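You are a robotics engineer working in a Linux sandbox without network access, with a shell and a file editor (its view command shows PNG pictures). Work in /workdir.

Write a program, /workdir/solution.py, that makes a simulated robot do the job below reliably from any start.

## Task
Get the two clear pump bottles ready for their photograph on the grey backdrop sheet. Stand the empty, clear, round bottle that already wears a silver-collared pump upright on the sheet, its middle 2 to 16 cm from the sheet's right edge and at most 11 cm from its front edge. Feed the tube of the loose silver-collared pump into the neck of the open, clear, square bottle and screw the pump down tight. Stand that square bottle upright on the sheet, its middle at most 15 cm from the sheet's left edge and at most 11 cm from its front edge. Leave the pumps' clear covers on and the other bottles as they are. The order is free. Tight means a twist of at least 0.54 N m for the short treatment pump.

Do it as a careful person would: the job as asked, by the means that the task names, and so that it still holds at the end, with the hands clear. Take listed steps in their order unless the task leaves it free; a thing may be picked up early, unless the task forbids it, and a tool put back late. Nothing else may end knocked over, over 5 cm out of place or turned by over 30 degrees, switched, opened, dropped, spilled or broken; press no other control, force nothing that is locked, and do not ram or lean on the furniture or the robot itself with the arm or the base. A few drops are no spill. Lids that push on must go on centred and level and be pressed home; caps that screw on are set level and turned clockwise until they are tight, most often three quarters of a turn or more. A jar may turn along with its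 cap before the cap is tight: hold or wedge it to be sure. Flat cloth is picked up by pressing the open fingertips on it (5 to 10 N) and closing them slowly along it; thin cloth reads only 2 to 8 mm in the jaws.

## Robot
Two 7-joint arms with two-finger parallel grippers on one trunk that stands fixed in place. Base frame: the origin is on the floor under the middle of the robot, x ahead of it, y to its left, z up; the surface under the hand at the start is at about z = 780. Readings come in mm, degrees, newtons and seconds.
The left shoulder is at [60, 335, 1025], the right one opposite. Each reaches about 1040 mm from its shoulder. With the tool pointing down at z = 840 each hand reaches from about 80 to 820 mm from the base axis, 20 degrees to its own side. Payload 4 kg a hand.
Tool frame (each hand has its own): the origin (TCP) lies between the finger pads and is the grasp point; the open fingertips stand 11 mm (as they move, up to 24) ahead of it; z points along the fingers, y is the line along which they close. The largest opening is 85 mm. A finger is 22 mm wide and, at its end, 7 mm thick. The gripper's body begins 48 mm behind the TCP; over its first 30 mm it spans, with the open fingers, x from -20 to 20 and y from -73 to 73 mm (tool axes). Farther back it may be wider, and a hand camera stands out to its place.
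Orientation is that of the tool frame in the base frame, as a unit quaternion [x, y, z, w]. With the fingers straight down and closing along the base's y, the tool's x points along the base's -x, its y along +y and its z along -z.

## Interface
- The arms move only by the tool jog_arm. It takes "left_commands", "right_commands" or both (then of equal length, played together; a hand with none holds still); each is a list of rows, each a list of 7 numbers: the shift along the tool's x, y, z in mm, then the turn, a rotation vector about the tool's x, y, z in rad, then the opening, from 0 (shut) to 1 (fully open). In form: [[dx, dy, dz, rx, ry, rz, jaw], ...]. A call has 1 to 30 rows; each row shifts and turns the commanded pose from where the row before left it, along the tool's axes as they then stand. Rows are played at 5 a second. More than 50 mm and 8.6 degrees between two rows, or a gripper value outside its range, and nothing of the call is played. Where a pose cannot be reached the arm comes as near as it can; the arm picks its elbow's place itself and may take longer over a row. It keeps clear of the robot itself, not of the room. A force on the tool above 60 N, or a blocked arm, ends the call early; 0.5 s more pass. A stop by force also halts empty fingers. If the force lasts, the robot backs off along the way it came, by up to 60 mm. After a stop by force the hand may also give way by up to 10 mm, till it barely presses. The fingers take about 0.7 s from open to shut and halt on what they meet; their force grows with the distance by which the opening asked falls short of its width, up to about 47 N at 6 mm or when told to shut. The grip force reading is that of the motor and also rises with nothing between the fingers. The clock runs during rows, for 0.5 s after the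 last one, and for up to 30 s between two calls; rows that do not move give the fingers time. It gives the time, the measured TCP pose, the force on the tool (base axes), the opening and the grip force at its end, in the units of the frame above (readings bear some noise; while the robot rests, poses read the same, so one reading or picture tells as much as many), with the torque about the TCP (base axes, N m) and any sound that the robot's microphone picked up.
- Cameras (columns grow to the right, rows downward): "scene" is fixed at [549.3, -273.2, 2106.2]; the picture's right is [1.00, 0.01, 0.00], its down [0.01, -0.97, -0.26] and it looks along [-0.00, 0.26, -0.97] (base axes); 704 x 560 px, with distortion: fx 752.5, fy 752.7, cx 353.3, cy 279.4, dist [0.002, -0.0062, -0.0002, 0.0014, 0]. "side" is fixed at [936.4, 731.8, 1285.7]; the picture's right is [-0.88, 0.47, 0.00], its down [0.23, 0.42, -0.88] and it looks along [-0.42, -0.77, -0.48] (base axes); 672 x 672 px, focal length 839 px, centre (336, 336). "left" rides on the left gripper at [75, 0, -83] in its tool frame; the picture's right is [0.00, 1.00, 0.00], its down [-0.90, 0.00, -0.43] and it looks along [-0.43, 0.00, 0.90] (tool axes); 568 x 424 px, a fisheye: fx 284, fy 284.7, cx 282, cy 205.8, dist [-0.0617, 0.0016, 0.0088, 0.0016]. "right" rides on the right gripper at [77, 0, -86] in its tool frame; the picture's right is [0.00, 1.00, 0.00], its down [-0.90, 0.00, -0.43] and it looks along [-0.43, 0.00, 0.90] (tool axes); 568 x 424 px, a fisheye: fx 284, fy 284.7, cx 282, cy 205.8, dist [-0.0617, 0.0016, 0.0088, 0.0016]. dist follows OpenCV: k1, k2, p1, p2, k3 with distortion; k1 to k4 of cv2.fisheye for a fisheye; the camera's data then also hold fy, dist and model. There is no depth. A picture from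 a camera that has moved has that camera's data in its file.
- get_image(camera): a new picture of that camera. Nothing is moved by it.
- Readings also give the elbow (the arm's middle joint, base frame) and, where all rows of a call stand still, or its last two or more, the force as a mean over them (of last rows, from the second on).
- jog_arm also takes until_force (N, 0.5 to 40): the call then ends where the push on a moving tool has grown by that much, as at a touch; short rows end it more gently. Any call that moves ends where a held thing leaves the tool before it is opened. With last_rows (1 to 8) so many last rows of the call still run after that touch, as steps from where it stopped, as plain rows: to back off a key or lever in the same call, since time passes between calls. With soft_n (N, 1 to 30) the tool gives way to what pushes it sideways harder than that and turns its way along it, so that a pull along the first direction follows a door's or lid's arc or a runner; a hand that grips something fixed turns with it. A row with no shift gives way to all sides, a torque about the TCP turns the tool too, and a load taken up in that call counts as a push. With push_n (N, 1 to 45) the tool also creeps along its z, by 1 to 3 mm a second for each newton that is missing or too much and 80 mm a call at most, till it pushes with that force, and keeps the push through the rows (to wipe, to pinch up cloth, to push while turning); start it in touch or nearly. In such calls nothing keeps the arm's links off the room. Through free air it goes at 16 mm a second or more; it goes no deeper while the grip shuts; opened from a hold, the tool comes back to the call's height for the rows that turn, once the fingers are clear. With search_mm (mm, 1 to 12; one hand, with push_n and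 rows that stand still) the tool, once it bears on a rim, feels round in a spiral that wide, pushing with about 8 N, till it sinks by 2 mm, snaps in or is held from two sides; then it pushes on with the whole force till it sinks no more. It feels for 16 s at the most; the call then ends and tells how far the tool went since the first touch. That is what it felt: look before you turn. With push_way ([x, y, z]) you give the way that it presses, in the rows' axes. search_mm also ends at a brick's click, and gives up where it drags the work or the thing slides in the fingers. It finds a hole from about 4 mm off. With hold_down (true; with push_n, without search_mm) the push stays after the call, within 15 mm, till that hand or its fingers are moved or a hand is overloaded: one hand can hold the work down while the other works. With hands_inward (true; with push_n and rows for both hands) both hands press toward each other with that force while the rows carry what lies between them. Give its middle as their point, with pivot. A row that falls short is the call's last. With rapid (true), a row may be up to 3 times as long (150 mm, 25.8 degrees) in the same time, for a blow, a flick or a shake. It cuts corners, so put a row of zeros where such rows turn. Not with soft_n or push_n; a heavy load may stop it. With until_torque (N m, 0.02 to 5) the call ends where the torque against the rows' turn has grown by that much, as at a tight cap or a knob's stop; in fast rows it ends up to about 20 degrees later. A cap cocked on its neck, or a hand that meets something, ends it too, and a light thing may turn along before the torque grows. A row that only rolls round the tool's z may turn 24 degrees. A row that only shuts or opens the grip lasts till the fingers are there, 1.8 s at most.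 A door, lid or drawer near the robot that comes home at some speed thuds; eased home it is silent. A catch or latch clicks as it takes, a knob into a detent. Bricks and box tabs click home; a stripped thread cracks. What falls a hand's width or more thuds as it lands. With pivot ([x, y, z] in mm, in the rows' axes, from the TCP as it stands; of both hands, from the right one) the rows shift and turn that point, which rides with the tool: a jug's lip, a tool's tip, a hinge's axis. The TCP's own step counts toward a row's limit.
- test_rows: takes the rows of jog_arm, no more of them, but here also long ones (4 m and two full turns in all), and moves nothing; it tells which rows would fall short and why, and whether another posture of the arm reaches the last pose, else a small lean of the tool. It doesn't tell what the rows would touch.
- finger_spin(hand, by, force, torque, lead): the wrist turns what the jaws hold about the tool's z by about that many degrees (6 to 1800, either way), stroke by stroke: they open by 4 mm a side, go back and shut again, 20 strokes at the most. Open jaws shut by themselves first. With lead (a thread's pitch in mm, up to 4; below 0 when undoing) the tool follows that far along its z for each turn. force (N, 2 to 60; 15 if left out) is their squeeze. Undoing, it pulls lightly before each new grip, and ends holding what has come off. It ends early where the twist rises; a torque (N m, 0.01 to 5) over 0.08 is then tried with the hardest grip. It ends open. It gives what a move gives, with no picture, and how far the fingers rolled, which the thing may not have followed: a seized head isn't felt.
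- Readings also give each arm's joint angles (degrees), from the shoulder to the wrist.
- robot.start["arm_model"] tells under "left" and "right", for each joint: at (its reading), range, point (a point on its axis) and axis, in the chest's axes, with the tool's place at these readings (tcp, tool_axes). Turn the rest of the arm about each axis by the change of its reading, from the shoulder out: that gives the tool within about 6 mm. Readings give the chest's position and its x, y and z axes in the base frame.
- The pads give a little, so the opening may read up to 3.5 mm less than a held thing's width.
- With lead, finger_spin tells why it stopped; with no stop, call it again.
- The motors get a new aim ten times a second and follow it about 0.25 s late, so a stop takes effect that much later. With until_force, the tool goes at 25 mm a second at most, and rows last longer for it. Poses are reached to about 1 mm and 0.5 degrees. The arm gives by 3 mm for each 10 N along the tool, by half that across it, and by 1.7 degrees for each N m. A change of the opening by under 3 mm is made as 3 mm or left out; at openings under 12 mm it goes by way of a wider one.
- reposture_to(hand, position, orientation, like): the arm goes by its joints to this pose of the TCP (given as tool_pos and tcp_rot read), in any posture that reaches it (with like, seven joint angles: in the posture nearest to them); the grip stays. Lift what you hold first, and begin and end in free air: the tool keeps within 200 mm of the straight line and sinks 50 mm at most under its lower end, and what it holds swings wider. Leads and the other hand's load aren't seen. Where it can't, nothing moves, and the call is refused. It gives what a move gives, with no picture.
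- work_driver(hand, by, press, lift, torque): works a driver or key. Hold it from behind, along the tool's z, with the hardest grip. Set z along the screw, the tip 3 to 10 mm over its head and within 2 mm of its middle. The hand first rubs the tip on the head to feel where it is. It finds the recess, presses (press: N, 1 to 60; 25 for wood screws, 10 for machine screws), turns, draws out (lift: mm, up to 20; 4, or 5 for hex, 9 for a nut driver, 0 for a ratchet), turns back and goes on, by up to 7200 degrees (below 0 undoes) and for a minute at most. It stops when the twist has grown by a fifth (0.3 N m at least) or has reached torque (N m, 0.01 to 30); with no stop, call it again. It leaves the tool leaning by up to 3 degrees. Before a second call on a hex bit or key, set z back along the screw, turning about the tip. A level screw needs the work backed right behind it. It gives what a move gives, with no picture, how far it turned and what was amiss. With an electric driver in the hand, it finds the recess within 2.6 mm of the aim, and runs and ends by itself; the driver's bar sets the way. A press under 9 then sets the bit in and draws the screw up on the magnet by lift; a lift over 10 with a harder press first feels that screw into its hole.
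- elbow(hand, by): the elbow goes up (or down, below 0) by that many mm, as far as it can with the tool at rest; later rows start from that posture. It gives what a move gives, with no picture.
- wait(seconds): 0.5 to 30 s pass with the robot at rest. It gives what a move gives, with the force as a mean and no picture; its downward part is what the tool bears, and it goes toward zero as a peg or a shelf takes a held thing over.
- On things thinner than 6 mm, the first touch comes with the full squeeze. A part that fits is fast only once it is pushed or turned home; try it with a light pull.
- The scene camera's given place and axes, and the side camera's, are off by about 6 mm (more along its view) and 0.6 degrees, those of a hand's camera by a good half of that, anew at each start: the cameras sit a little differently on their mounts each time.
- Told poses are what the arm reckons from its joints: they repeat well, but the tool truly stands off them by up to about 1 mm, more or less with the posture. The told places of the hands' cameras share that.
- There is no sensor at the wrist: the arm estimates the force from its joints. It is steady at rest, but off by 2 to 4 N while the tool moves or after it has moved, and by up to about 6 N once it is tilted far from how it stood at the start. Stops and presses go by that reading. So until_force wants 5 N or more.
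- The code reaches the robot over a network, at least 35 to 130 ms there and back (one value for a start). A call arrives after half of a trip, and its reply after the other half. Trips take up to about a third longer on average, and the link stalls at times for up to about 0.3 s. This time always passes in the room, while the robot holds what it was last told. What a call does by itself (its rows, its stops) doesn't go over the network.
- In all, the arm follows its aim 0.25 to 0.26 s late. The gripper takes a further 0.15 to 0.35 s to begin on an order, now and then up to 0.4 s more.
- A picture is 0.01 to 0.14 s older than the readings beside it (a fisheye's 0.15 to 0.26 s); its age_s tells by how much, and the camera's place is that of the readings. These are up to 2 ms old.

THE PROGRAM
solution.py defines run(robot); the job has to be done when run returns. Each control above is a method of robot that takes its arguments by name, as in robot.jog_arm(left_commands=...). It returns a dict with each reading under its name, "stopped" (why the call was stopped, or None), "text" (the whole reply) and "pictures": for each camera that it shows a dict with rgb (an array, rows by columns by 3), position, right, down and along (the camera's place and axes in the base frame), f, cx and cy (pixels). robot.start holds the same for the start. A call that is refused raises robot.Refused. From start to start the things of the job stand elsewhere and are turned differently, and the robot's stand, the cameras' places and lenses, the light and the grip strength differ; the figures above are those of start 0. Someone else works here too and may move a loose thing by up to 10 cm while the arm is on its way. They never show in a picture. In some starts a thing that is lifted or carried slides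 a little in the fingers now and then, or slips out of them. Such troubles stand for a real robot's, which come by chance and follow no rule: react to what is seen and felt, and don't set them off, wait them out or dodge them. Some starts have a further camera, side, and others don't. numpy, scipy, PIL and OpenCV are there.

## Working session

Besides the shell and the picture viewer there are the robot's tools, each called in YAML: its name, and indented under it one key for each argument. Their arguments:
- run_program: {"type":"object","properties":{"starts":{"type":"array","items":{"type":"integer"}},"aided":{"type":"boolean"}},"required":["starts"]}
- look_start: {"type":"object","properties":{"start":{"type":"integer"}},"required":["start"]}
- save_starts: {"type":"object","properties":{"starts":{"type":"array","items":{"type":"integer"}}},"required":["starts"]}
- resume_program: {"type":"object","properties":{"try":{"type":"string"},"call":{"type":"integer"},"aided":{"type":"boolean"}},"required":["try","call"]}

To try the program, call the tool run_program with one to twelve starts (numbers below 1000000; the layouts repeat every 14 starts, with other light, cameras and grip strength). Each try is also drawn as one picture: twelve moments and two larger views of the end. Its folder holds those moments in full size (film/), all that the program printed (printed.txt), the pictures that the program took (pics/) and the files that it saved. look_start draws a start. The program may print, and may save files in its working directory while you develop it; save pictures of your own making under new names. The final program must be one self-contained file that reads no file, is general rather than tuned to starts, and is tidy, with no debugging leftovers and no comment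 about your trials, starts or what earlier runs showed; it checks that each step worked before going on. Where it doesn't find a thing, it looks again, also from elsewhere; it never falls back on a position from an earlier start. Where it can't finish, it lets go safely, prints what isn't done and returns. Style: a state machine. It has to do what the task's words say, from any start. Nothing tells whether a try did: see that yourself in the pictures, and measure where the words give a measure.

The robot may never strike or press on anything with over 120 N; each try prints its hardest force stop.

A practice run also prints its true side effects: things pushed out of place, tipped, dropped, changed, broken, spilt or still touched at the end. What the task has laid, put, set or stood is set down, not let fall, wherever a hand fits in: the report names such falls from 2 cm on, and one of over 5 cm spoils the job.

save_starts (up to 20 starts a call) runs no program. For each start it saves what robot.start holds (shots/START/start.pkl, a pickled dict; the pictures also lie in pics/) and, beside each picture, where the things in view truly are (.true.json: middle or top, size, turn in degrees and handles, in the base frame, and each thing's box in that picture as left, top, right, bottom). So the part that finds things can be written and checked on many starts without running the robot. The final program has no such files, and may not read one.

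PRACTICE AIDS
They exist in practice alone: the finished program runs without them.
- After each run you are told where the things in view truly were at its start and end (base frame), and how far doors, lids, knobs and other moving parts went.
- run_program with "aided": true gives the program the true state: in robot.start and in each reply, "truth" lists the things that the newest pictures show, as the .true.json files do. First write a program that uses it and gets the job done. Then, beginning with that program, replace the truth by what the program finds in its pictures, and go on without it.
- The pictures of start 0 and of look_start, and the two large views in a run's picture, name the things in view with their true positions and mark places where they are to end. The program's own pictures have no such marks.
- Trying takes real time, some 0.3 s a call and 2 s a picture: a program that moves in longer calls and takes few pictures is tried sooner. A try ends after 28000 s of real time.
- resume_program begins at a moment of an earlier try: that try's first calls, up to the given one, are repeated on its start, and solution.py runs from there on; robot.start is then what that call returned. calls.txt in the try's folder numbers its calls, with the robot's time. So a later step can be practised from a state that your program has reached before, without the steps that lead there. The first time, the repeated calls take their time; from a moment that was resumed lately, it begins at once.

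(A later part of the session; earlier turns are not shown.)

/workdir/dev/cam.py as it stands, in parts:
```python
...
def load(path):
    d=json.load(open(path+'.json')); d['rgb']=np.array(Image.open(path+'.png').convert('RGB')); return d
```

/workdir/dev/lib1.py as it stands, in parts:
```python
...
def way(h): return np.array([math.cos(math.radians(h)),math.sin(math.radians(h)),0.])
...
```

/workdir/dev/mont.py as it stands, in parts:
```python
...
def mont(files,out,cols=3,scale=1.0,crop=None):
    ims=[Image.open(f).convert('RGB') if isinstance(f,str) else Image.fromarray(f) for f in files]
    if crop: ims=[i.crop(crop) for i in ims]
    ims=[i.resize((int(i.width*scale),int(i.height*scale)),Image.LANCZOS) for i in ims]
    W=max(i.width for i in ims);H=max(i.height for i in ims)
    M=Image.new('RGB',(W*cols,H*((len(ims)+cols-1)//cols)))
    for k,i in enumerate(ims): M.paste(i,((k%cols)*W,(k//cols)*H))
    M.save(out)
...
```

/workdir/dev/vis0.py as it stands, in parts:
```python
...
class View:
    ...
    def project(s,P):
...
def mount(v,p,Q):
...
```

```bash
cd /workdir; cat dev/vis0.py; cat dev/e6.py
```

```text
from scipy import ndimage, optimize
class View:
    def __init__(s,pic,shift=(0,0,0)):
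        s.rgb=np.asarray(pic['rgb']); s.pos=np.array(pic['position'],float)+shift
        s.R=np.array([pic['right'],pic['down'],pic['along']],float)
        s.f=np.array([pic['f'],pic.get('fy',pic['f'])]); s.c=np.array([pic['cx'],pic['cy']])
        s.model=pic.get('model'); s.k=np.array(pic.get('dist',[0]*5),float)
        s.white=np.log(cv2.GaussianBlur(s.rgb.min(2).astype(np.float32),(0,0),.7)+20)
    def project(s,P):
        q=(np.asarray(P,float)-s.pos)@s.R.T
        if s.model=='fisheye':
            r=np.hypot(q[...,0],q[...,1])+1e-9; t=np.arctan2(r,q[...,2]); t2=t*t; k=s.k
            xy=q[...,:2]*(t*(1+t2*(k[0]+t2*(k[1]+t2*(k[2]+t2*k[3]))))/r)[...,None]
        else:
            x,y=q[...,0]/q[...,2],q[...,1]/q[...,2]; r2=x*x+y*y; k1,k2,p1,p2,k3=s.k
            g=1+r2*(k1+r2*(k2+r2*k3))
            xy=np.stack([x*g+2*p1*x*y+p2*(r2+2*x*x),y*g+p1*(r2+2*y*y)+2*p2*x*y],-1)
        return xy*s.f+s.c
    def at(s,P,img=None):
        uv=s.project(P); return ndimage.map_coordinates(s.white if img is None else img,[uv[...,1],uv[...,0]],order=1,mode='nearest')
def grid(*axes): return np.stack(np.meshgrid(*axes,indexing='ij'),-1).reshape(-1,len(axes))
def span(r,step): return np.arange(-r,r+1e-6,step)
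def mount(v,p,Q):
    P=[];N=[]
    for s in(-1,1):
        for z in np.linspace(-20,7,10):
            P+=[[11,s*44.2,z],[11,s*49.75,z]]; N+=[[0,s,0],[0,-s,0]]
        for y in np.linspace(45.5,48.5,6):
            P+=[[11,s*y,8.9]]; N+=[[0,0,-1.5]]
    P,N=np.array(P,float),np.array(N,float)
    def sc(d,e): return (v.at(p+(P+e*N-d[:,None])@Q.T)-v.at(p+(P-e*N-d[:,None])@Q.T)).mean(-1)
    d=np.zeros(3)
    for r,st,e in((14,1.4,1.4),(1.5,.3,.6),(.3,.1,.6)):
        D=d+grid(*[span(r,st)]*3); d=D[sc(D,e).argmax()]
    return d
def find_tip(v,col,up,side):
    """col: collar middle; up: pump's axis; side: closing direction"""
    fwd=np.cross(side,up); D=grid(span(25,.5),span(9,.5))
    s=np.array([55,65,75,85,90,95,99,102,112,116,120.]); w=np.array([.5]*4+[1.5]*4+[-2.5,-1.5,-1])
    P=col-s[:,None]*up+(D[:,:1,None]*fwd+D[:,1:,None]*side)*((s/103)**1.5)[:,None]
    r=np.minimum(v.at(P)-v.at(P+3.5*side),v.at(P)-v.at(P-3.5*side))
    sc=r@w/8; k=sc.argmax()
    return col-103*up+D[k,0]*fwd+D[k,1]*side,D[k],sc[k]
def wrist_dist(h,p,hd,pt): return np.linalg.norm(p-309.5*tool_axes(hd,pt)[:,2]-[60,335 if h=='left' else -335,1025])
def run(robot):
    try: job(robot)
    except Exception as e: print('FAILED',repr(e))
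def job(robot):
    g=Rig(robot); Z=780.; P='short treatment pump'; S='square bottle'; B='round bottle'
    def foot(n): c=np.array(g.thing(n)['centre']); c[2]=Z; return c
    def inhand(h,n):
        p,R=g.pose(h); t=g.thing(n); print('   INHAND',n,np.round(R.T@(np.array(t['centre'])-p),1),t['yaw'],t['tilt'])
    GL=np.array(g.thing("backdrop's left end")['top']); GR=np.array(g.thing("backdrop's right end")['top'])
    M={h:mount(View(robot.start['pictures'][h]),*g.pose(h)) for h in('left','right')}; print('mount',M); g.tell(S,P,B)
    g.move('right',([400,-380,1050],150,90)); g.move('left',([380,400,1050],-150,90)); g.look('scene','survey'); g.look('left','survey'); g.look('right','survey')
    HL=-70; c=foot(S)
    g.move('left',(c+77*way(-90)+170*UP+[6,-5,0],-90,90)); g.look('left','top'); g.tell(S); c=foot(S); hd=near(g.thing(S)['yaw'],HL,90)
    def side(c,hd,back=0,up=0): return (c-(5+back)*way(hd)+(55+up)*UP,hd,10)
    W=np.array([GL[0]-155,30,Z])
    g.move('left',(c+150*UP,hd,90),jaw=60); g.look('left','pretop'); g.tell(S); c=foot(S);hd=near(g.thing(S)['yaw'],hd,90)
    g.move('left',(c+150*UP,hd),(c+88*UP,)); g.grip('left',0); g.look('left','topheld'); inhand('left',S)
    g.move('left',(c+93*UP,),(W+93*UP,HL),step=20); inhand('left',S); g.move('left',(W+86*UP,),until_force=5); g.grip('left',60); g.tell(S); W=foot(S)
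    g.move('left',(W+160*UP,),(W-70*way(HL)+170*UP,HL,60),side(W,HL,50,15)); g.look('left','pre')
    g.move('left',side(W,HL)); g.grip('left',0); g.look('left','held'); g.tell(S)
    def pump():
        pm=g.thing(P); top=near(pm['yaw']-90,180); return top,np.array(pm['centre'])+44*way(top)
    top,col=pump()
    g.move('right',(col+47*way(top+180)+110*UP,top,90),jaw=60); g.look('right','pump'); g.tell(P); top,col=pump()
    R=tool_axes(top,110); gp=col-R[:,2]*(807-793.5)/-R[2,2]
    g.move('right',(gp-50*R[:,2],top,110)); g.look('right','prepump'); g.tell(P); g.move('right',(gp,)); g.grip('right',0); g.look('right','gotpump'); inhand('right',P)
    off=R.T@(col-gp); HR=HL+100; Q=tool_axes(HR,20)
    at=lambda c,h:(c+h*UP-Q@off,HR,20)
    g.move('right',(gp+60*UP,)); inhand('right',P); g.move('right',(W-120*way(90)+250*UP,HR+20,20)); inhand('right',P)
    g.move('right',at(W,116+106.5+12),rest=2); g.look('left','tip'); inhand('right',P); N=foot(S)
    p,T=g.pose('right'); v=View(g.look('right','tip'),T@M['right']); tip,D,sc=find_tip(v,p+T@off,T@Q.T@UP,T[:,1]); print('tip',tip,D,sc)
    e=(tip-(p+T@off))*[1,1,0]
    g.move('right',at(N-e,116+106.5+5),rest=2)
    g.move('right',at(N-e,116+90),at(N,116+12+5),until_force=6); g.look('left','in'); g.look('right','in'); g.tell(P,S); W=N; inhand('right',P)
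    if g.pose('right')[0][2]>960 or g.last['right_finger_gap']<20: return
    rep=g.take(robot.jog_arm(right_commands=[[0,0,0,0,0,0,0]]*3,push_n=8,search_mm=4,push_way=[float(x) for x in Q.T@-UP])); g.say('right'); g.extra(rep); g.look('left','down'); g.tell(P,S)
    g.grip('right',50); g.look('left','free'); g.tell(P,S,'overcap')
    p,_,_=g.hp('right')
    g.move('right',(p-50*Q[:,2],),(W+200*UP-50*way(HR),HR+30,60),(W+185*UP,HR+90,90)); g.look('right','over'); g.look('left','over'); g.tell(P)
    g.move('right',(W+132*UP,),jaw=48); g.grip('right',0); g.tell(P,S)
    for i in range(3):
        rep=g.take(robot.finger_spin(hand='right',by=1080,force=25,torque=0.7,lead=3.2)); g.say('right'); g.extra(rep); g.tell(P,S)
        if 'twist' in rep['text']: break
    g.head['right']=g.last['right_joint angles'][6]+40
    g.move('right',(W+200*UP,),(W+[-60,-200,250],40,90)); g.look('left','tight'); inhand('left',S)
    G=GL+[-10,8,0]
    g.move('left',side(W,HL,0,10),side(W+[0,200,0],-55,0,10),step=25); inhand('left',S); g.move('left',side(G,-40,0,10),step=25); inhand('left',S); g.look('left','carried')
    g.move('left',side(G,-40,0,-4),until_force=5,step=3); g.grip('left',70); g.move('left',side(G,-40,70,5)); g.look('left','placed'); g.tell(S)
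    g.move('left',([400,400,1050],-60,80))
    def rnd():
        rb=g.thing(B); top=near(rb['yaw']-90,20); return top,np.array(rb['centre'])+10*way(top)
    def pick(c,top,pt):
        R=tool_axes(top,pt); return c-R[:,2]*(807-799)/-R[2,2],R
    top,c=rnd()
    for pt in range(90,20,-5):
        gp,R=pick(c,top,pt)
        if wrist_dist('right',gp,top,pt)<700: break
    g.move('right',(c-50*way(top)+130*UP,top,50),jaw=65); g.look('right','round'); g.tell(B); top,c=rnd(); gp,R=pick(c,top,pt)
    g.move('right',(gp-60*R[:,2],top,pt)); g.look('right','preround'); g.tell(B); g.move('right',(gp,)); g.grip('right',0); g.look('right','gotround'); inhand('right',B)
    L=np.array([GL[0]-55-120,-150,799]); lp,_=pick(L,20,pt)
    g.move('right',(gp+10*UP,),(lp+10*UP,20),step=25); inhand('right',B); g.move('right',(lp-3*UP,),until_force=5,step=3); g.grip('right',65); g.tell(B)
    g.move('right',(L+60*way(200)+110*UP,20,90)); g.look('right','round2'); g.tell(B); top,c=rnd(); gp,R=pick(c,top,110); off=R.T@(c-gp)
    g.move('right',(gp-50*R[:,2],top,110),(gp,)); g.grip('right',0); g.look('right','gotround2'); inhand('right',B)
    G=GR+[-10,-5,0]; Q=tool_axes(45,20); at=lambda c,h:(c+(72.5+h)*UP-Q@off,45,20)
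    g.move('right',(gp+70*UP,)); inhand('right',B); g.move('right',at(G-40*way(45),30)); inhand('right',B); g.move('right',at(G,12)); g.look('right','upround'); inhand('right',B)
    g.move('right',at(G,-5),until_force=5,step=3); g.grip('right',70); g.move('right',at(G-70*way(45),15)); g.look('right','placed'); g.tell(B)
    g.move('right',([400,-380,1050],60,80)); g.look('scene','end')
```

```bash
cd /workdir; cat dev/cam.py dev/show.py dev/mont.py; ls runs/009_start1 | head -60
```

```text
import numpy as np, cv2, pickle
class View:
    def __init__(s,pic,dp=None,dR=None):
        s.rgb=np.asarray(pic['rgb']); s.pos=np.array(pic['position'],float)
        s.R=np.array([pic['right'],pic['down'],pic['along']],float)
        s.f=np.array([pic['f'],pic.get('fy',pic['f'])]); s.c=np.array([pic['cx'],pic['cy']])
        s.model=pic.get('model'); s.k=np.array(pic.get('dist',[0]*5),float)
    def project(s,P):
        q=(np.asarray(P,float)-s.pos)@s.R.T
        if s.model=='fisheye':
            r=np.hypot(q[...,0],q[...,1])+1e-9; t=np.arctan2(r,q[...,2]); t2=t*t; k=s.k
            xy=q[...,:2]*(t*(1+t2*(k[0]+t2*(k[1]+t2*(k[2]+t2*k[3]))))/r)[...,None]
        else:
            x,y=q[...,0]/q[...,2],q[...,1]/q[...,2]; r2=x*x+y*y; k1,k2,p1,p2,k3=s.k
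            g=1+r2*(k1+r2*(k2+r2*k3))
            xy=np.stack([x*g+2*p1*x*y+p2*(r2+2*x*x),y*g+p1*(r2+2*y*y)+2*p2*x*y],-1)
        return xy*s.f+s.c
    def sample(s,P,img=None,interp=cv2.INTER_CUBIC):
        uv=s.project(P).astype(np.float32)
        return cv2.remap(s.rgb if img is None else img,uv[...,0],uv[...,1],interp)
def plane(o,u,v,ur,vr,res):
    a=np.arange(ur[0],ur[1],res); b=np.arange(vr[0],vr[1],res)
    return np.asarray(o,float)+a[None,:,None]*np.asarray(u,float)+b[:,None,None]*np.asarray(v,float)
def ticks(img,ur,vr,res,every=10):
    img=np.ascontiguousarray(img)
    for u in range(int(np.ceil(ur[0]/every))*every,int(ur[1]),every):
        x=int(round((u-ur[0])/res)); cv2.line(img,(x,0),(x,10),(255,255,0),1); cv2.putText(img,str(u),(x+2,22),0,0.35,(255,255,0),1)
    for v in range(int(np.ceil(vr[0]/every))*every,int(vr[1]),every):
        y=int(round((v-vr[0])/res)); cv2.line(img,(0,y),(10,y),(255,255,0),1); cv2.putText(img,str(v),(12,y+4),0,0.35,(255,255,0),1)
    return img
import json
from PIL import Image
def load(path):
    d=json.load(open(path+'.json')); d['rgb']=np.array(Image.open(path+'.png').convert('RGB')); return d
import sys,glob,pickle,os
from mont import mont
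def show(run,pats,cols=3,scale=1.0,crop=None):
    fs=[f for p in pats for f in sorted(glob.glob(f'/workdir/runs/{run}*/*{p}*.pkl'))]
    print([os.path.basename(f) for f in fs])
    ims=[pickle.load(open(f,'rb'))['rgb'] for f in fs]
    ims=[i[124:548,52:620] if i.shape[0]==672 else i for i in ims]
    mont(ims,'/tmp/m.png',cols,scale,crop)
if __name__=='__main__':
    show(sys.argv[1],sys.argv[4:],int(sys.argv[2]),float(sys.argv[3]))
import sys
from PIL import Image
def mont(files,out,cols=3,scale=1.0,crop=None):
    ims=[Image.open(f).convert('RGB') if isinstance(f,str) else Image.fromarray(f) for f in files]
    if crop: ims=[i.crop(crop) for i in ims]
    ims=[i.resize((int(i.width*scale),int(i.height*scale)),Image.LANCZOS) for i in ims]
    W=max(i.width for i in ims);H=max(i.height for i in ims)
    M=Image.new('RGB',(W*cols,H*((len(ims)+cols-1)//cols)))
    for k,i in enumerate(ims): M.paste(i,((k%cols)*W,(k//cols)*H))
    M.save(out)
if __name__=='__main__':
    mont(sys.argv[3:],'/tmp/m.png',int(sys.argv[1]),float(sys.argv[2]))
calls.txt
film
film.png
p01_scene_survey.pkl
p02_left_survey.pkl
p03_right_survey.pkl
p04_left_top.pkl
p05_left_pretop.pkl
p06_left_topheld.pkl
p07_left_pre.pkl
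p08_left_held.pkl
p09_right_pump.pkl
p10_right_prepump.pkl
p11_right_gotpump.pkl
p12_left_tip.pkl
p13_right_tip.pkl
p14_left_in.pkl
p15_right_in.pkl
pics
printed.txt
solution.py
```

```bash
cd /workdir; cut -c1-260 runs/009_start3/printed.txt | sed -n 1,200p | grep -n -E ">>|tip|INHAND|SOUND|FAILED" | head -60; echo; cut -c1-200 runs/009_start1/printed.txt | tail -22
```

```text
13:   INHAND square bottle [ 0.7 -0.2 30.9] 99.0 0
15:   INHAND square bottle [ 0.7 -0.1 30.6] 110.0 0
29:   INHAND short treatment pump [-41.2  -2.   29.4] -90.0 90
31:   INHAND short treatment pump [-41.   -2.   29.7] -91.0 90
33:   INHAND short treatment pump [-41.9  -1.2  29.9] 54.0 1
35:   INHAND short treatment pump [-41.1  -0.   30.1] 34.0 0
36:tip [618.23306845  33.78484486 910.95656143] [-5.5 -2. ] 1.292542740702629
41:   INHAND short treatment pump [-40.9  -0.3  30. ] 34.0 1
43:   >> ["right joints allow a turn about the tool's z of: [310.0, -300.0]", 'the right tool went since the first touch: [-2.1, 0.3, -10.6]', 'stopped in row 3 (right hand): it sank and bears again, or is held from two sides; the commanded pose is now the measur
57:   >> ['fingers rolled: 529.0', 'strokes: 5', 'stopped: the twist at the wrist rose to the torque asked for']
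61:   INHAND square bottle [3.3 0.1 6.4] 111.0 0
63:   INHAND square bottle [ 3.2 -0.2  5.9] 125.0 0
65:   INHAND square bottle [3.1 0.1 6.3] 141.0 1
77:   INHAND round bottle [-8.2  0.3  5.4] 103.0 90
79:   INHAND round bottle [-9.2  1.   5.7] 110.0 90
87:   INHAND round bottle [-9.6  0.9 11.9] 110.0 90
89:   INHAND round bottle [-10.    0.   11.1] 111.0 90
91:   INHAND round bottle [-9.4 -1.4 12.5] 56.0 1
93:   INHAND round bottle [-9.2 -0.9 12.6] 57.0 1

t25 l [561.8  34.6 834.4] [-70  10]  ep 1.2 eR 0.4 F [-1.9, 0.7, 1.6] Tz 0.07 gap 60.5 0.1 J [-42, 103, -74, 110, -8, -1, 116] ez 935 
t27 l [561.6  34.6 835.3] [-70  10]  F [-1.1, 0.4, 0.6] Tz -0.02 gap 36.5 42.6 J [-43, 103, -74, 110, -8, 0, 116] ez 934 
   TRUE square bottle [563.0, 29.0, 838.0] 110.0 0
t30 r [ 555.7 -156.5  903.1] [180  90]  ep 2.5 eR 0.4 F [0.2, 0.0, -0.2] Tz -0.02 gap 60.5 0.0 J [-11, 51, -60, 81, 44, 74, 127] ez 1295 
   TRUE short treatment pump [553.0, -154.0, 793.0] -90.0 90
t32 r [ 487.2 -152.9  853.3] [180 110]  ep 1.1 eR 0.2 F [-0.6, -1.2, -0.7] Tz 0.02 gap 60.5 0.0 J [-4, 35, -45, 117, 67, 38, 92] ez 1373 
   TRUE short treatment pump [553.0, -154.0, 793.0] -90.0 90
t34 r [ 504.8 -154.5  806.5] [180 110]  ep 0.9 eR 0.4 F [-0.1, -0.2, -0.7] Tz 0.03 gap 60.5 0.0 J [1, 41, -39, 117, 77, 35, 84] ez 1346 
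t35 r [ 504.1 -154.1  806.6] [180 110]  F [0.0, -0.3, -0.8] Tz -0.05 gap 26.2 42.7 J [1, 41, -39, 117, 77, 35, 84] ez 1346 
   INHAND short treatment pump [-41.3  -0.9  29.5] -90.0 90
t36 r [ 504.8 -154.5  867.2] [180 110]  ep 1.1 eR 0.3 F [-0.2, -1.5, -0.1] Tz 0.08 gap 26.2 42.6 J [-6, 35, -47, 114, 62, 40, 98] ez 1373 
   INHAND short treatment pump [-40.9  -0.6  28.8] -90.0 90
t41 r [ 563.1  -91.3 1029.4] [50 20]  ep 0.7 eR 0.3 F [-2.0, -2.3, -0.5] Tz -0.16 gap 26.2 43.0 J [-46, 57, -83, 126, -19, -21, 77] ez 1257 
   INHAND short treatment pump [-39.7   0.1  29.2] 125.0 1
t42 r [ 551.4   22.7 1020.6] [30 20]  ep 1.3 eR 0.4 F [-0.1, -2.0, 0.1] Tz 0.07 gap 26.2 42.5 J [-4, 46, -68, 127, -36, -64, 54] ez 1323 
   INHAND short treatment pump [-40.1  -0.2  29.1] 105.0 1
tip [568.49853869  34.49361325 912.73366916] [-7. -1.] 1.0942486077547073
t44 r [ 545.4   17.5 1011.4] [30 20]  ep 1.2 eR 0.1 F [-1.4, -2.1, 0.9] Tz 0.06 gap 26.2 43.0 J [-4, 46, -67, 129, -35, -66, 53] ez 1319 
t46 r [ 545.5   17.8 1005.1] [30 20]  ep 87.5 eR 0.4 F [-1.0, -1.4, -0.4] Tz -0.04 gap 26.2 43.1 J [-3, 47, -66, 130, -33, -68, 52] ez 1314 stopped in row 1 (right hand): the force on the tool changed
   TRUE short treatment pump [558.0, 25.0, 957.0] 105.0 0
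   TRUE square bottle [563.0, 29.0, 838.0] 110.0 0
   INHAND short treatment pump [-40.4  -0.2  29.8] 105.0 0
```

```bash
cd /workdir/dev; python3 show.py 009_start1 2 1.3 left_tip right_tip left_in right_in
```

```text
['p12_left_tip.pkl', 'p13_right_tip.pkl', 'p14_left_in.pkl', 'p15_right_in.pkl']
```

View /tmp/m.png

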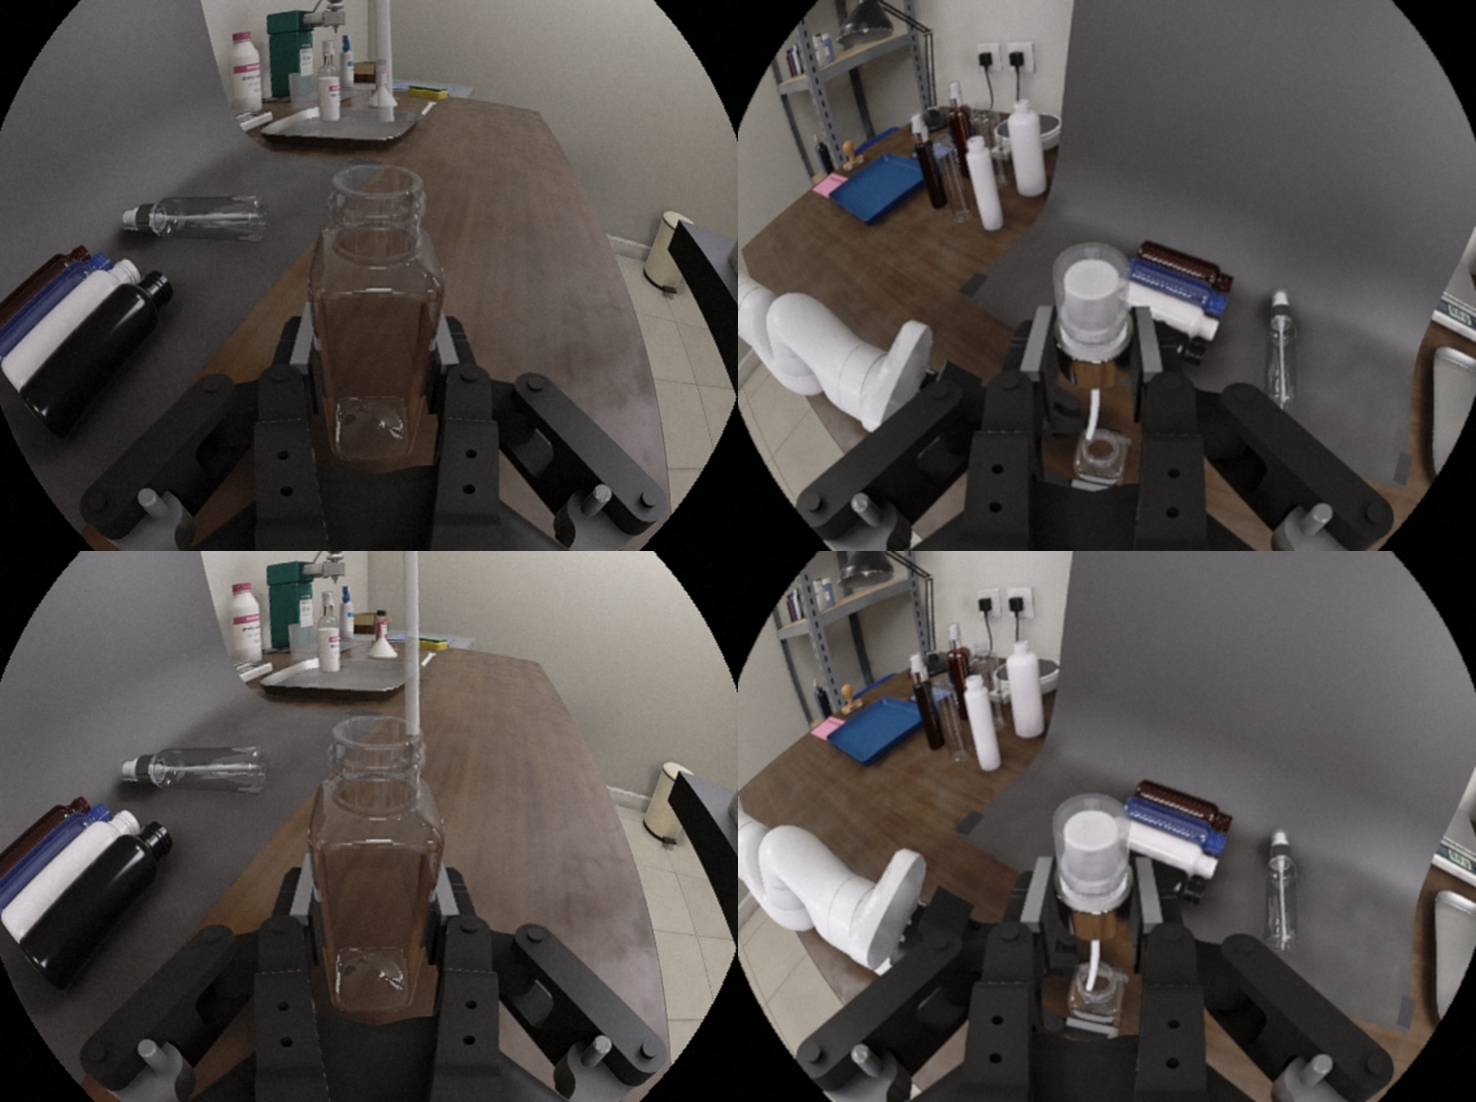

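```bash
cd /workdir/dev; df -h /workdir | tail -1; python3 show.py 009_start 3 0.95 left_top. left_pretop left_pre. ; cp /tmp/m.png /tmp/m1.png; python3 show.py 009_start 3 0.95 right_pump right_round. right_round2 right_survey; sed -n 43p ../runs/009_start3/printed.txt
```

```text
/dev/vda        252G  1.8G   80G   3% /
['p05_left_pretop.pkl', 'p05_left_pretop.pkl', 'p05_left_pretop.pkl']
['p09_right_pump.pkl', 'p09_right_pump.pkl', 'p09_right_pump.pkl', 'p26_right_round2.pkl', 'p26_right_round2.pkl', 'p03_right_survey.pkl', 'p03_right_survey.pkl', 'p03_right_survey.pkl']
   >> ["right joints allow a turn about the tool's z of: [310.0, -300.0]", 'the right tool went since the first touch: [-2.1, 0.3, -10.6]', 'stopped in row 3 (right hand): it sank and bears again, or is held from two sides; the commanded pose is now the measured one']
```

View /tmp/m1.png

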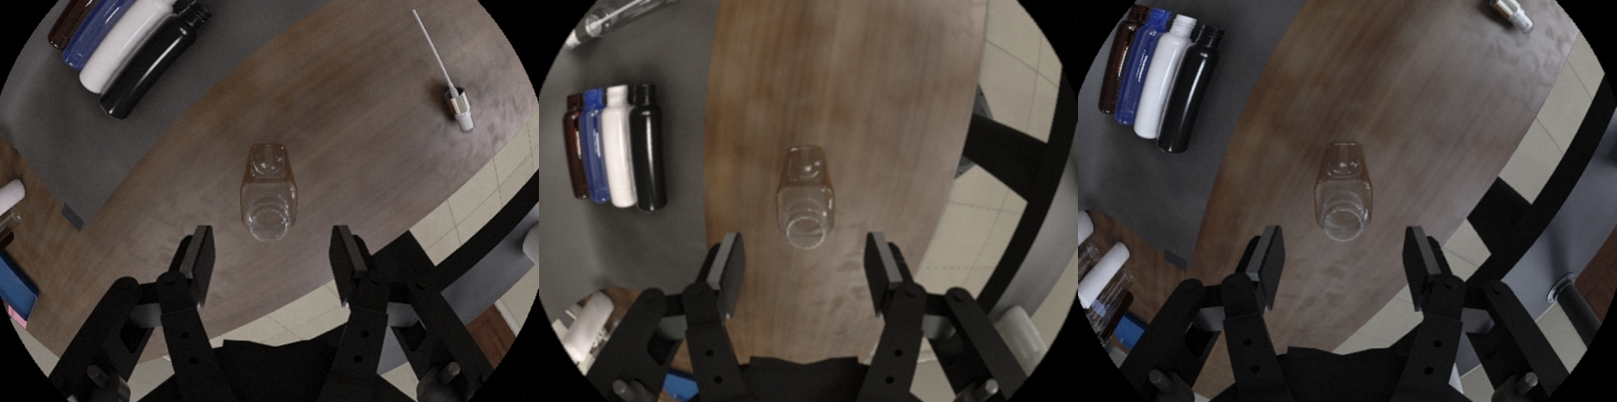

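View /tmp/m.png

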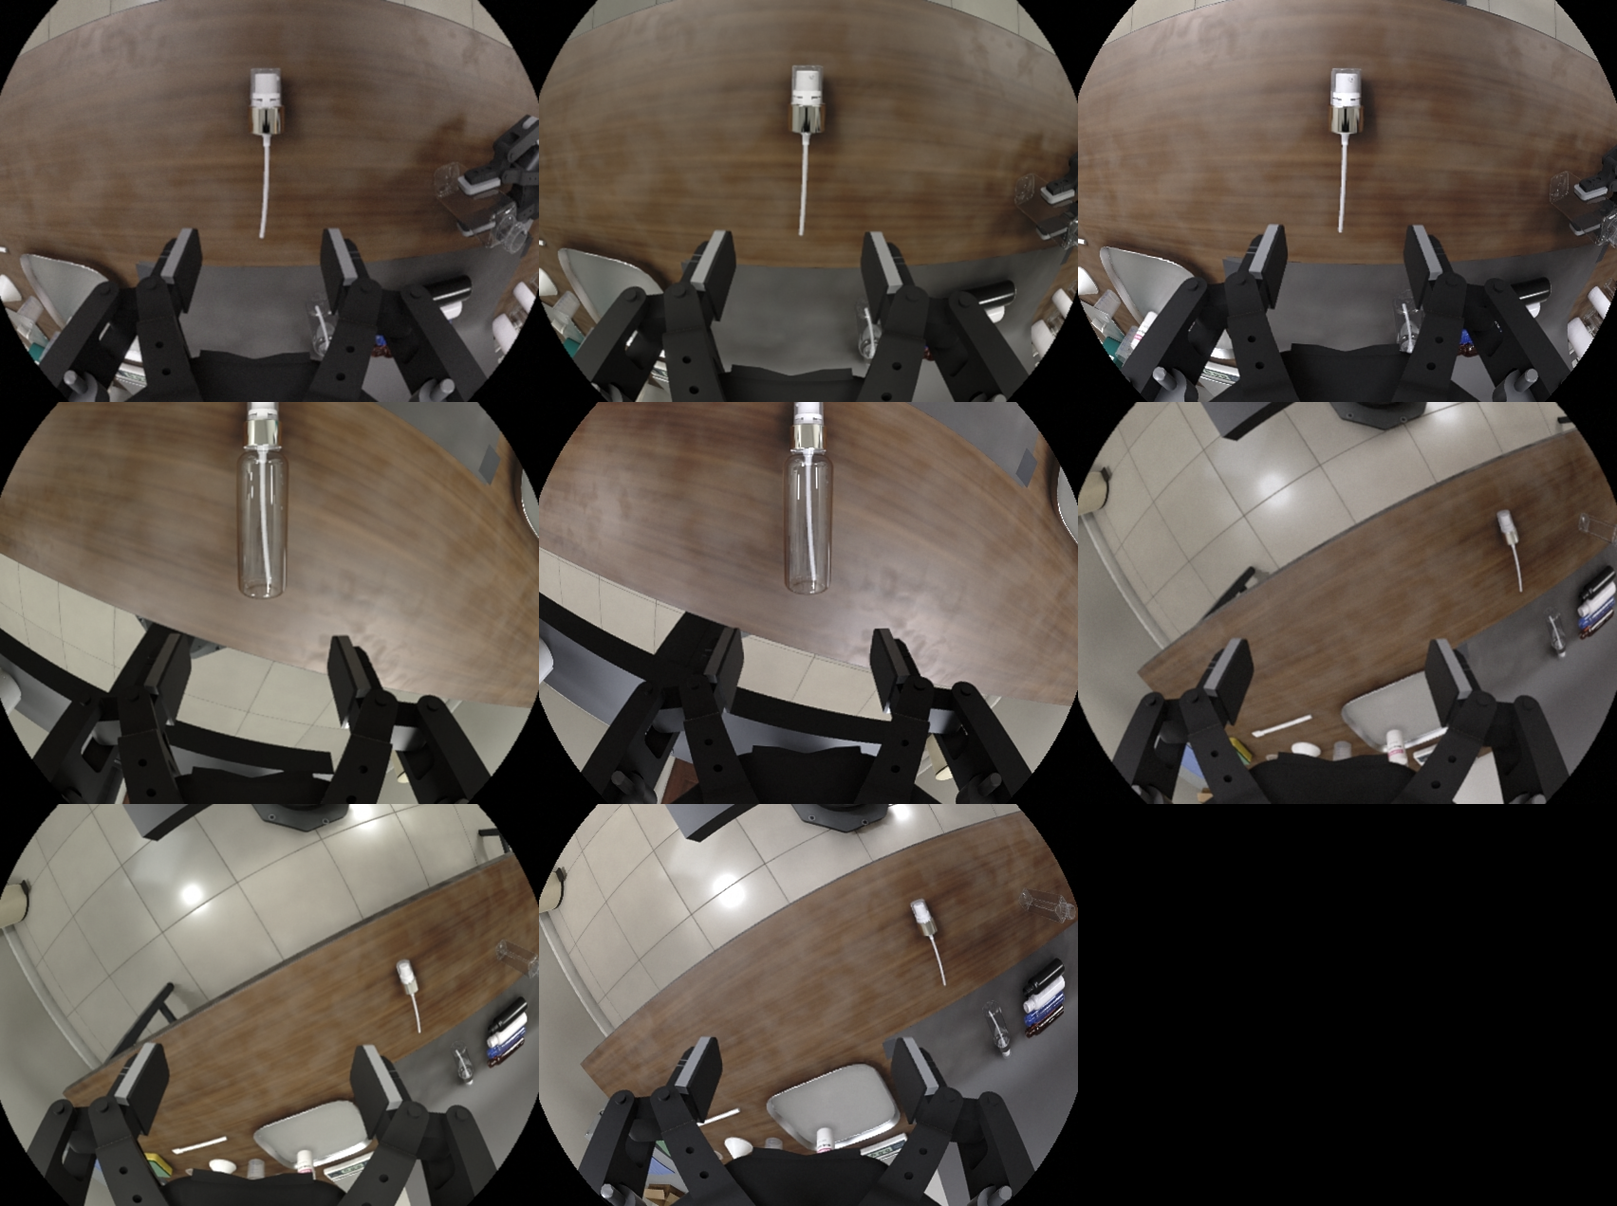

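```bash
cd /workdir/dev; cat > t1.py <<'E'
import pickle,glob,numpy as np,cv2,math
exec(open('lib1.py').read()); exec(open('vis0.py').read())
from mont import mont
ims=[]
for run in ['009_start1','009_start3','009_start8']:
    st=pickle.load(open('/workdir/shots/%s/start.pkl'%run.split('start')[1],'rb'))
    M={h:mount(View(st['pictures'][h]),np.array(st[h+'_tool_pos']),Rot.from_quat(st[h+'_tcp_rot']).as_matrix()) for h in('left','right')}; print(M)
    for h in('left','right'):
        d=pickle.load(open(glob.glob(f'../runs/{run}/*_{h}_tip.pkl')[0],'rb')); p,Q=d['pose_'+h]; v=View(d,Q@M[h])
        sq=[t for t in d['truth'] if t['name']=='square bottle'][0]; c=np.array(sq['centre'])+[0,0,58]
        im=cv2.resize(v.rgb,None,fx=4,fy=4,interpolation=cv2.INTER_CUBIC)
        for r in(8.5,11.5):
            for a in range(0,360,20):
                u=(v.project(c+r*way(a))+.5)*4-.5; cv2.circle(im,tuple(np.round(u).astype(int)),1,(0,255,0),-1)
        u=np.round((v.project(c)+.5)*4).astype(int)
        ims.append(im[max(0,u[1]-300):u[1]+100,u[0]-220:u[0]+220])
mont(ims[0::2]+ims[1::2],'/tmp/m.png',3,1)
E
python3 t1.py
```

```text
{'left': array([ 2.5, -1.4, -7. ]), 'right': array([ 1.2,  4.6, -1. ])}
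{'left': array([ 2.2,  1.9, -1.1]), 'right': array([-2.7,  5.3,  6.5])}
{'left': array([ 0.6,  1.8, -3. ]), 'right': array([ 1.1,  0.7, -3.9])}
```

View /tmp/m.png

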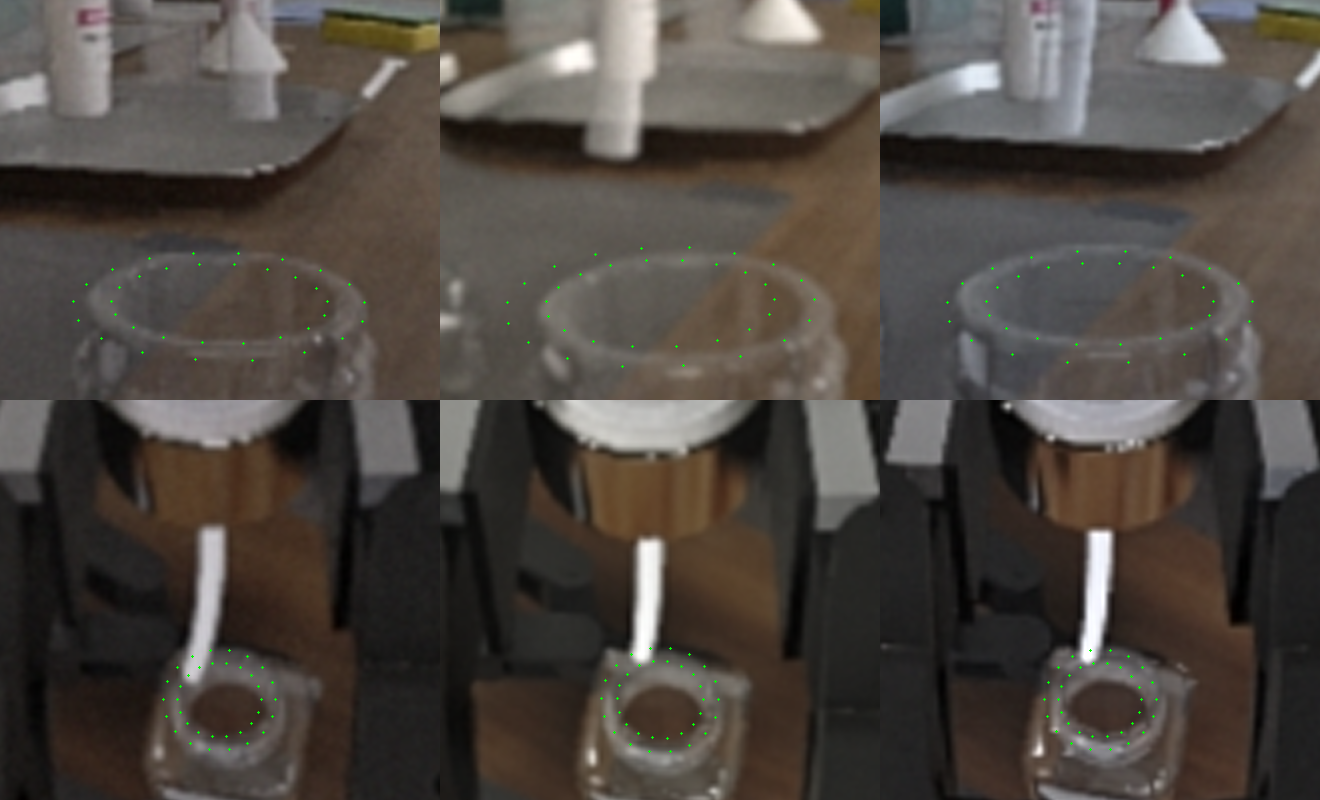

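```bash
cd /workdir; for s in 3 8; do cut -c1-190 runs/009_start$s/printed.txt | sed -n '1p;5,6p;42,60p'; echo; done; python3 - <<'E'
import pickle,glob
st=pickle.load(open('shots/3/start.pkl','rb'))
for h in('left','right'): print(h,[ (j['at'],j['range']) for j in st['arm_model'][h]['joints']] if 'joints' in st['arm_model'][h] else st['arm_model'][h])
d=pickle.load(open('runs/009_start3/p01_scene_survey.pkl','rb'))
for t in d['truth']: print({k:t[k] for k in t if k not in('box','boxes')})
E
```

```text
mount {'left': array([ 2.2,  1.9, -1.1]), 'right': array([-2.7,  5.3,  6.5])}
t3 r [ 400.  -379.8 1050. ] [150  90]  ep 0.2 eR 0.2 F [2.1, -0.1, 1.6] Tz -0.09 gap 85.2 0.1 J [-38, 8, -34, 99, 4, 75, 153] ez 1441 
t6 l [ 379.9  399.3 1050.3] [-150   90]  ep 0.8 eR 0.3 F [-0.5, -1.2, 0.3] Tz -0.01 gap 85.2 0.1 J [-1, 3, 12, 103, -1, 74, 164] ez 1445 
t56 r [601.4  22.3 901.1] [30 20]  F [-1.8, -2.0, 3.5] Tz 0.34 gap 27.1 41.5 J [-3, 69, -61, 123, -17, -73, 58] ez 1183 stopped in row 3 (right hand): it sank and bears again, or is held fro
   >> ["right joints allow a turn about the tool's z of: [310.0, -300.0]", 'the right tool went since the first touch: [-2.1, 0.3, -10.6]', 'stopped in row 3 (right hand): it sank and bears 
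   TRUE short treatment pump [614.0, 29.0, 853.0] 34.0 0
   TRUE square bottle [614.0, 29.0, 838.0] 111.0 0
t58 r [601.3  22.3 901. ] [30 20]  F [-2.2, -0.7, 2.0] Tz 0.31 gap 49.9 0.1 J [-3, 69, -61, 123, -17, -73, 58] ez 1183 
   TRUE short treatment pump [614.0, 29.0, 853.0] 34.0 0
   TRUE square bottle [614.0, 29.0, 838.0] 111.0 0
   TRUE overcap [614.0, 29.0, 919.0] 34.0 0
t63 r [614.9  28.8 965.2] [120  90]  ep 0.3 eR 0.2 F [-0.3, -0.5, 2.0] Tz 0.1 gap 49.9 0.0 J [36, 55, 12, 33, -9, 92, 90] ez 1262 
   TRUE short treatment pump [614.0, 29.0, 853.0] 34.0 0
t64 r [614.8  29.  912.5] [120  90]  ep 0.5 eR 0.2 F [0.1, -0.5, 2.7] Tz 0.04 gap 49.9 0.0 J [36, 56, 11, 41, -9, 83, 91] ez 1259 
t66 r [615.   28.8 912.1] [120  90]  F [-0.4, -0.7, 1.5] Tz 0.09 gap 27.1 41.8 J [36, 56, 11, 41, -9, 83, 91] ez 1259 
   TRUE short treatment pump [615.0, 29.0, 853.0] 34.0 0
   TRUE square bottle [615.0, 29.0, 838.0] 111.0 0
t112 r [611.9  30.2 908.2] [-5 89]  F [0.3, 0.8, 1.9] Tz 0.17 gap 40.3 0.1 J [38, 55, 14, 44, -12, 81, -32] ez 1265 the twist at the wrist rose to the torque asked for
   >> ['fingers rolled: 529.0', 'strokes: 5', 'stopped: the twist at the wrist rose to the torque asked for']
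   TRUE short treatment pump [614.0, 29.0, 848.0] -139.0 0
   TRUE square bottle [614.0, 29.0, 838.0] 111.0 0
t114 r [ 554.2 -170.6 1029.7] [40 90]  ep 0.9 eR 0.3 F [2.3, 1.5, 1.1] Tz -0.15 gap 0.0 28.8 J [20, 30, 5, 70, -2, 80, 24] ez 1390 

mount {'left': array([ 0.6,  1.8, -3. ]), 'right': array([ 1.1,  0.7, -3.9])}
t2 r [ 399.7 -380.1 1049.2] [150  90]  ep 0.9 eR 0.3 F [0.0, 0.1, 0.3] Tz 0.05 gap 85.2 0.0 J [-64, 16, -70, 98, 15, 76, 141] ez 1431 
t6 l [ 380.2  399.4 1050.1] [-150   90]  ep 0.6 eR 0.2 F [-2.7, 1.3, 0.1] Tz -0.04 gap 85.2 0.0 J [-15, 3, -2, 102, 0, 74, 162] ez 1444 
t53 r [501.3  22.2 901.9] [29 20]  F [-0.7, 3.5, -0.5] Tz -0.55 gap 27.2 52.8 J [12, 62, -52, 137, -24, -91, 40] ez 1226 stopped in row 3 (right hand): it sank and bears again, or is held fr
   >> ["right joints allow a turn about the tool's z of: [300.0, -300.0]", 'the right tool went since the first touch: [-0.5, -0.7, -10.4]', 'stopped in row 3 (right hand): it sank and bears
   TRUE short treatment pump [513.0, 29.0, 853.0] 32.0 0
   TRUE square bottle [513.0, 29.0, 838.0] 110.0 0
t54 r [501.3  22.2 901.9] [29 20]  F [-1.2, 3.8, -1.2] Tz -0.55 gap 49.6 0.0 J [12, 62, -52, 137, -24, -91, 40] ez 1226 
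   TRUE short treatment pump [513.0, 29.0, 853.0] 32.0 0
   TRUE square bottle [513.0, 29.0, 838.0] 110.0 0
   TRUE overcap [513.0, 29.0, 919.0] 32.0 0
t60 r [513.1  28.6 964.7] [120  90]  ep 0.5 eR 0.3 F [-1.3, -0.2, 0.5] Tz 0.07 gap 49.6 0.1 J [35, 41, -7, 63, 4, 77, 79] ez 1345 
   TRUE short treatment pump [513.0, 30.0, 853.0] 32.0 0
t62 r [513.3  29.3 912.6] [120  90]  ep 0.7 eR 0.4 F [0.1, -0.7, 1.5] Tz 0.05 gap 49.6 0.0 J [35, 43, -7, 68, 5, 69, 78] ez 1333 
t63 r [513.1  29.  912.3] [120  90]  F [0.9, -0.6, 1.6] Tz 0.06 gap 27.2 53.2 J [35, 43, -7, 68, 5, 69, 78] ez 1333 
   TRUE short treatment pump [512.0, 29.0, 853.0] 32.0 0
   TRUE square bottle [512.0, 29.0, 838.0] 110.0 0
t109 r [511.6  28.9 909.6] [-9 90]  F [1.8, -1.7, -0.6] Tz 0.02 gap 40.4 0.1 J [44, 42, 12, 70, -9, 68, -42] ez 1334 the twist at the wrist rose to the torque asked for
   >> ['fingers rolled: 540.0', 'strokes: 5', 'stopped: the twist at the wrist rose to the torque asked for']
   TRUE short treatment pump [513.0, 29.0, 848.0] -142.0 0
   TRUE square bottle [513.0, 29.0, 838.0] 110.0 0
t112 r [ 453.8 -171.4 1031. ] [40 90]  ep 1.3 eR 0.2 F [0.2, 0.9, -0.2] Tz 0.05 gap 0.0 36.8 J [24, 17, 3, 89, -1, 74, 19] ez 1426 

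left {'at': [28.86, 9.9, -10.59, 79.06, 1.84, 91.26, 140.67], 'range': [[-175.0, 175.0], [-126.0, 126.0], [-175.0, 175.0], [2.0, 145.0], [-175.0, 175.0], [-117.0, 117.0], [-175.0, 175.0]], 'point': [[60.0, 330.0, -128.4], [62.6, 334.7, 0.0], [97.3, 322.8, 207.2], [125.0, 300.5, 414.7], [282.3, 163.6, 419.3], [364.1, 96.5, 421.5], [364.0, 96.5, 254.1]], 'axis': [[0.0, 0.0, -1.0], [0.4827, 0.8758, 0.0], [0.1505, -0.083, 0.9851], [0.6331, 0.7734, -0.0316], [0.774, -0.6328, 0.021], [0.6329, 0.7742, 0.0005], [-0.0004, 0.001, -1.0]], 'slides': [False, False, False, False, False, False, False], 'tcp': [363.9, 96.7, 112.0], 'tool_axes': [[-1.0, -0.0011, 0.0004], [-0.0011, 1.0, 0.001], [-0.0004, 0.001, -1.0]]}
right {'at': [-14.87, 14.75, -48.12, 79.58, 10.76, 90.42, 147.85], 'range': [[-175.0, 175.0], [-126.0, 126.0], [-175.0, 175.0], [2.0, 145.0], [-175.0, 175.0], [-117.0, 117.0], [-175.0, 175.0]], 'point': [[60.0, -330.0, -128.4], [58.6, -335.2, 0.0], [108.8, -355.1, 203.4], [157.2, -363.6, 408.1], [330.2, -247.2, 410.9], [419.7, -190.5, 411.7], [419.4, -189.9, 244.3]], 'axis': [[0.0, 0.0, 1.0], [0.2566, 0.9665, 0.0], [-0.2461, 0.0653, -0.967], [-0.5247, 0.8299, 0.1896], [-0.846, -0.5331, -0.0077], [-0.5331, 0.846, 0.003], [0.0012, -0.0027, 1.0]], 'slides': [False, False, False, False, False, False, False], 'tcp': [419.2, -189.5, 102.2], 'tool_axes': [[-1.0, -0.0011, 0.0012], [-0.0011, 1.0, 0.0027], [-0.0012, 0.0027, -1.0]]}
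{'name': 'round bottle', 'centre': [808.0, -134.0, 799.0], 'size': [38.0, 38.0, 125.0], 'yaw': 103.0, 'tilt': 90, 'foot_top_z': [777.0, 821.0]}
{'name': "backdrop's right end", 'top': [768.0, -265.0, 780.0], 'size': [140.0, 104.0], 'yaw': -90.0}
{'name': 'square bottle', 'centre': [611.0, 15.0, 838.0], 'size': [36.0, 36.0, 116.0], 'yaw': 99.0, 'tilt': 0, 'foot_top_z': [780.0, 896.0]}
{'name': "backdrop's left end", 'top': [768.0, 168.0, 780.0], 'size': [136.0, 104.0], 'yaw': -90.0}
{'name': 'overcap', 'centre': [537.0, -221.0, 794.0], 'size': [22.0, 22.0, 27.0], 'yaw': -89.0, 'tilt': 90, 'foot_top_z': [782.0, 805.0]}
{'name': 'clear square bottle pump head', 'centre': [535.0, -221.0, 794.0], 'handles': [[527.0, -221.0, 794.0]], 'moves': 'slides', 'axis': [1.0, 0.0, 0.0], 'now': -0.0, 'shut_open': [0.0, 5.0]}
{'name': 'short treatment pump', 'centre': [603.0, -221.0, 794.0], 'size': [27.0, 27.0, 123.0], 'yaw': -89.0, 'tilt': 90, 'foot_top_z': [779.0, 808.0]}
```

```bash
cd /workdir/dev; python3 show.py 009_start3 3 0.95 left_pre.p left_in left_free left_tight left_placed right_upround right_placed right_over right_gotpump; python3 - <<'E'
import sys; sys.path.insert(0,'/workdir/dev')
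import glob,pickle
from mont import mont
fs=[glob.glob('/workdir/runs/009_start3/*_%s.pkl'%t)[0] for t in 'left_pre left_in left_free left_tight left_placed right_upround right_placed right_over right_gotpump'.split()]
mont([pickle.load(open(f,'rb'))['rgb'] for f in fs],'/tmp/m.png',3,.95)
E
```

```text
['p14_left_in.pkl', 'p17_left_free.pkl', 'p20_left_tight.pkl', 'p22_left_placed.pkl', 'p28_right_upround.pkl', 'p29_right_placed.pkl', 'p18_right_over.pkl', 'p11_right_gotpump.pkl']
```

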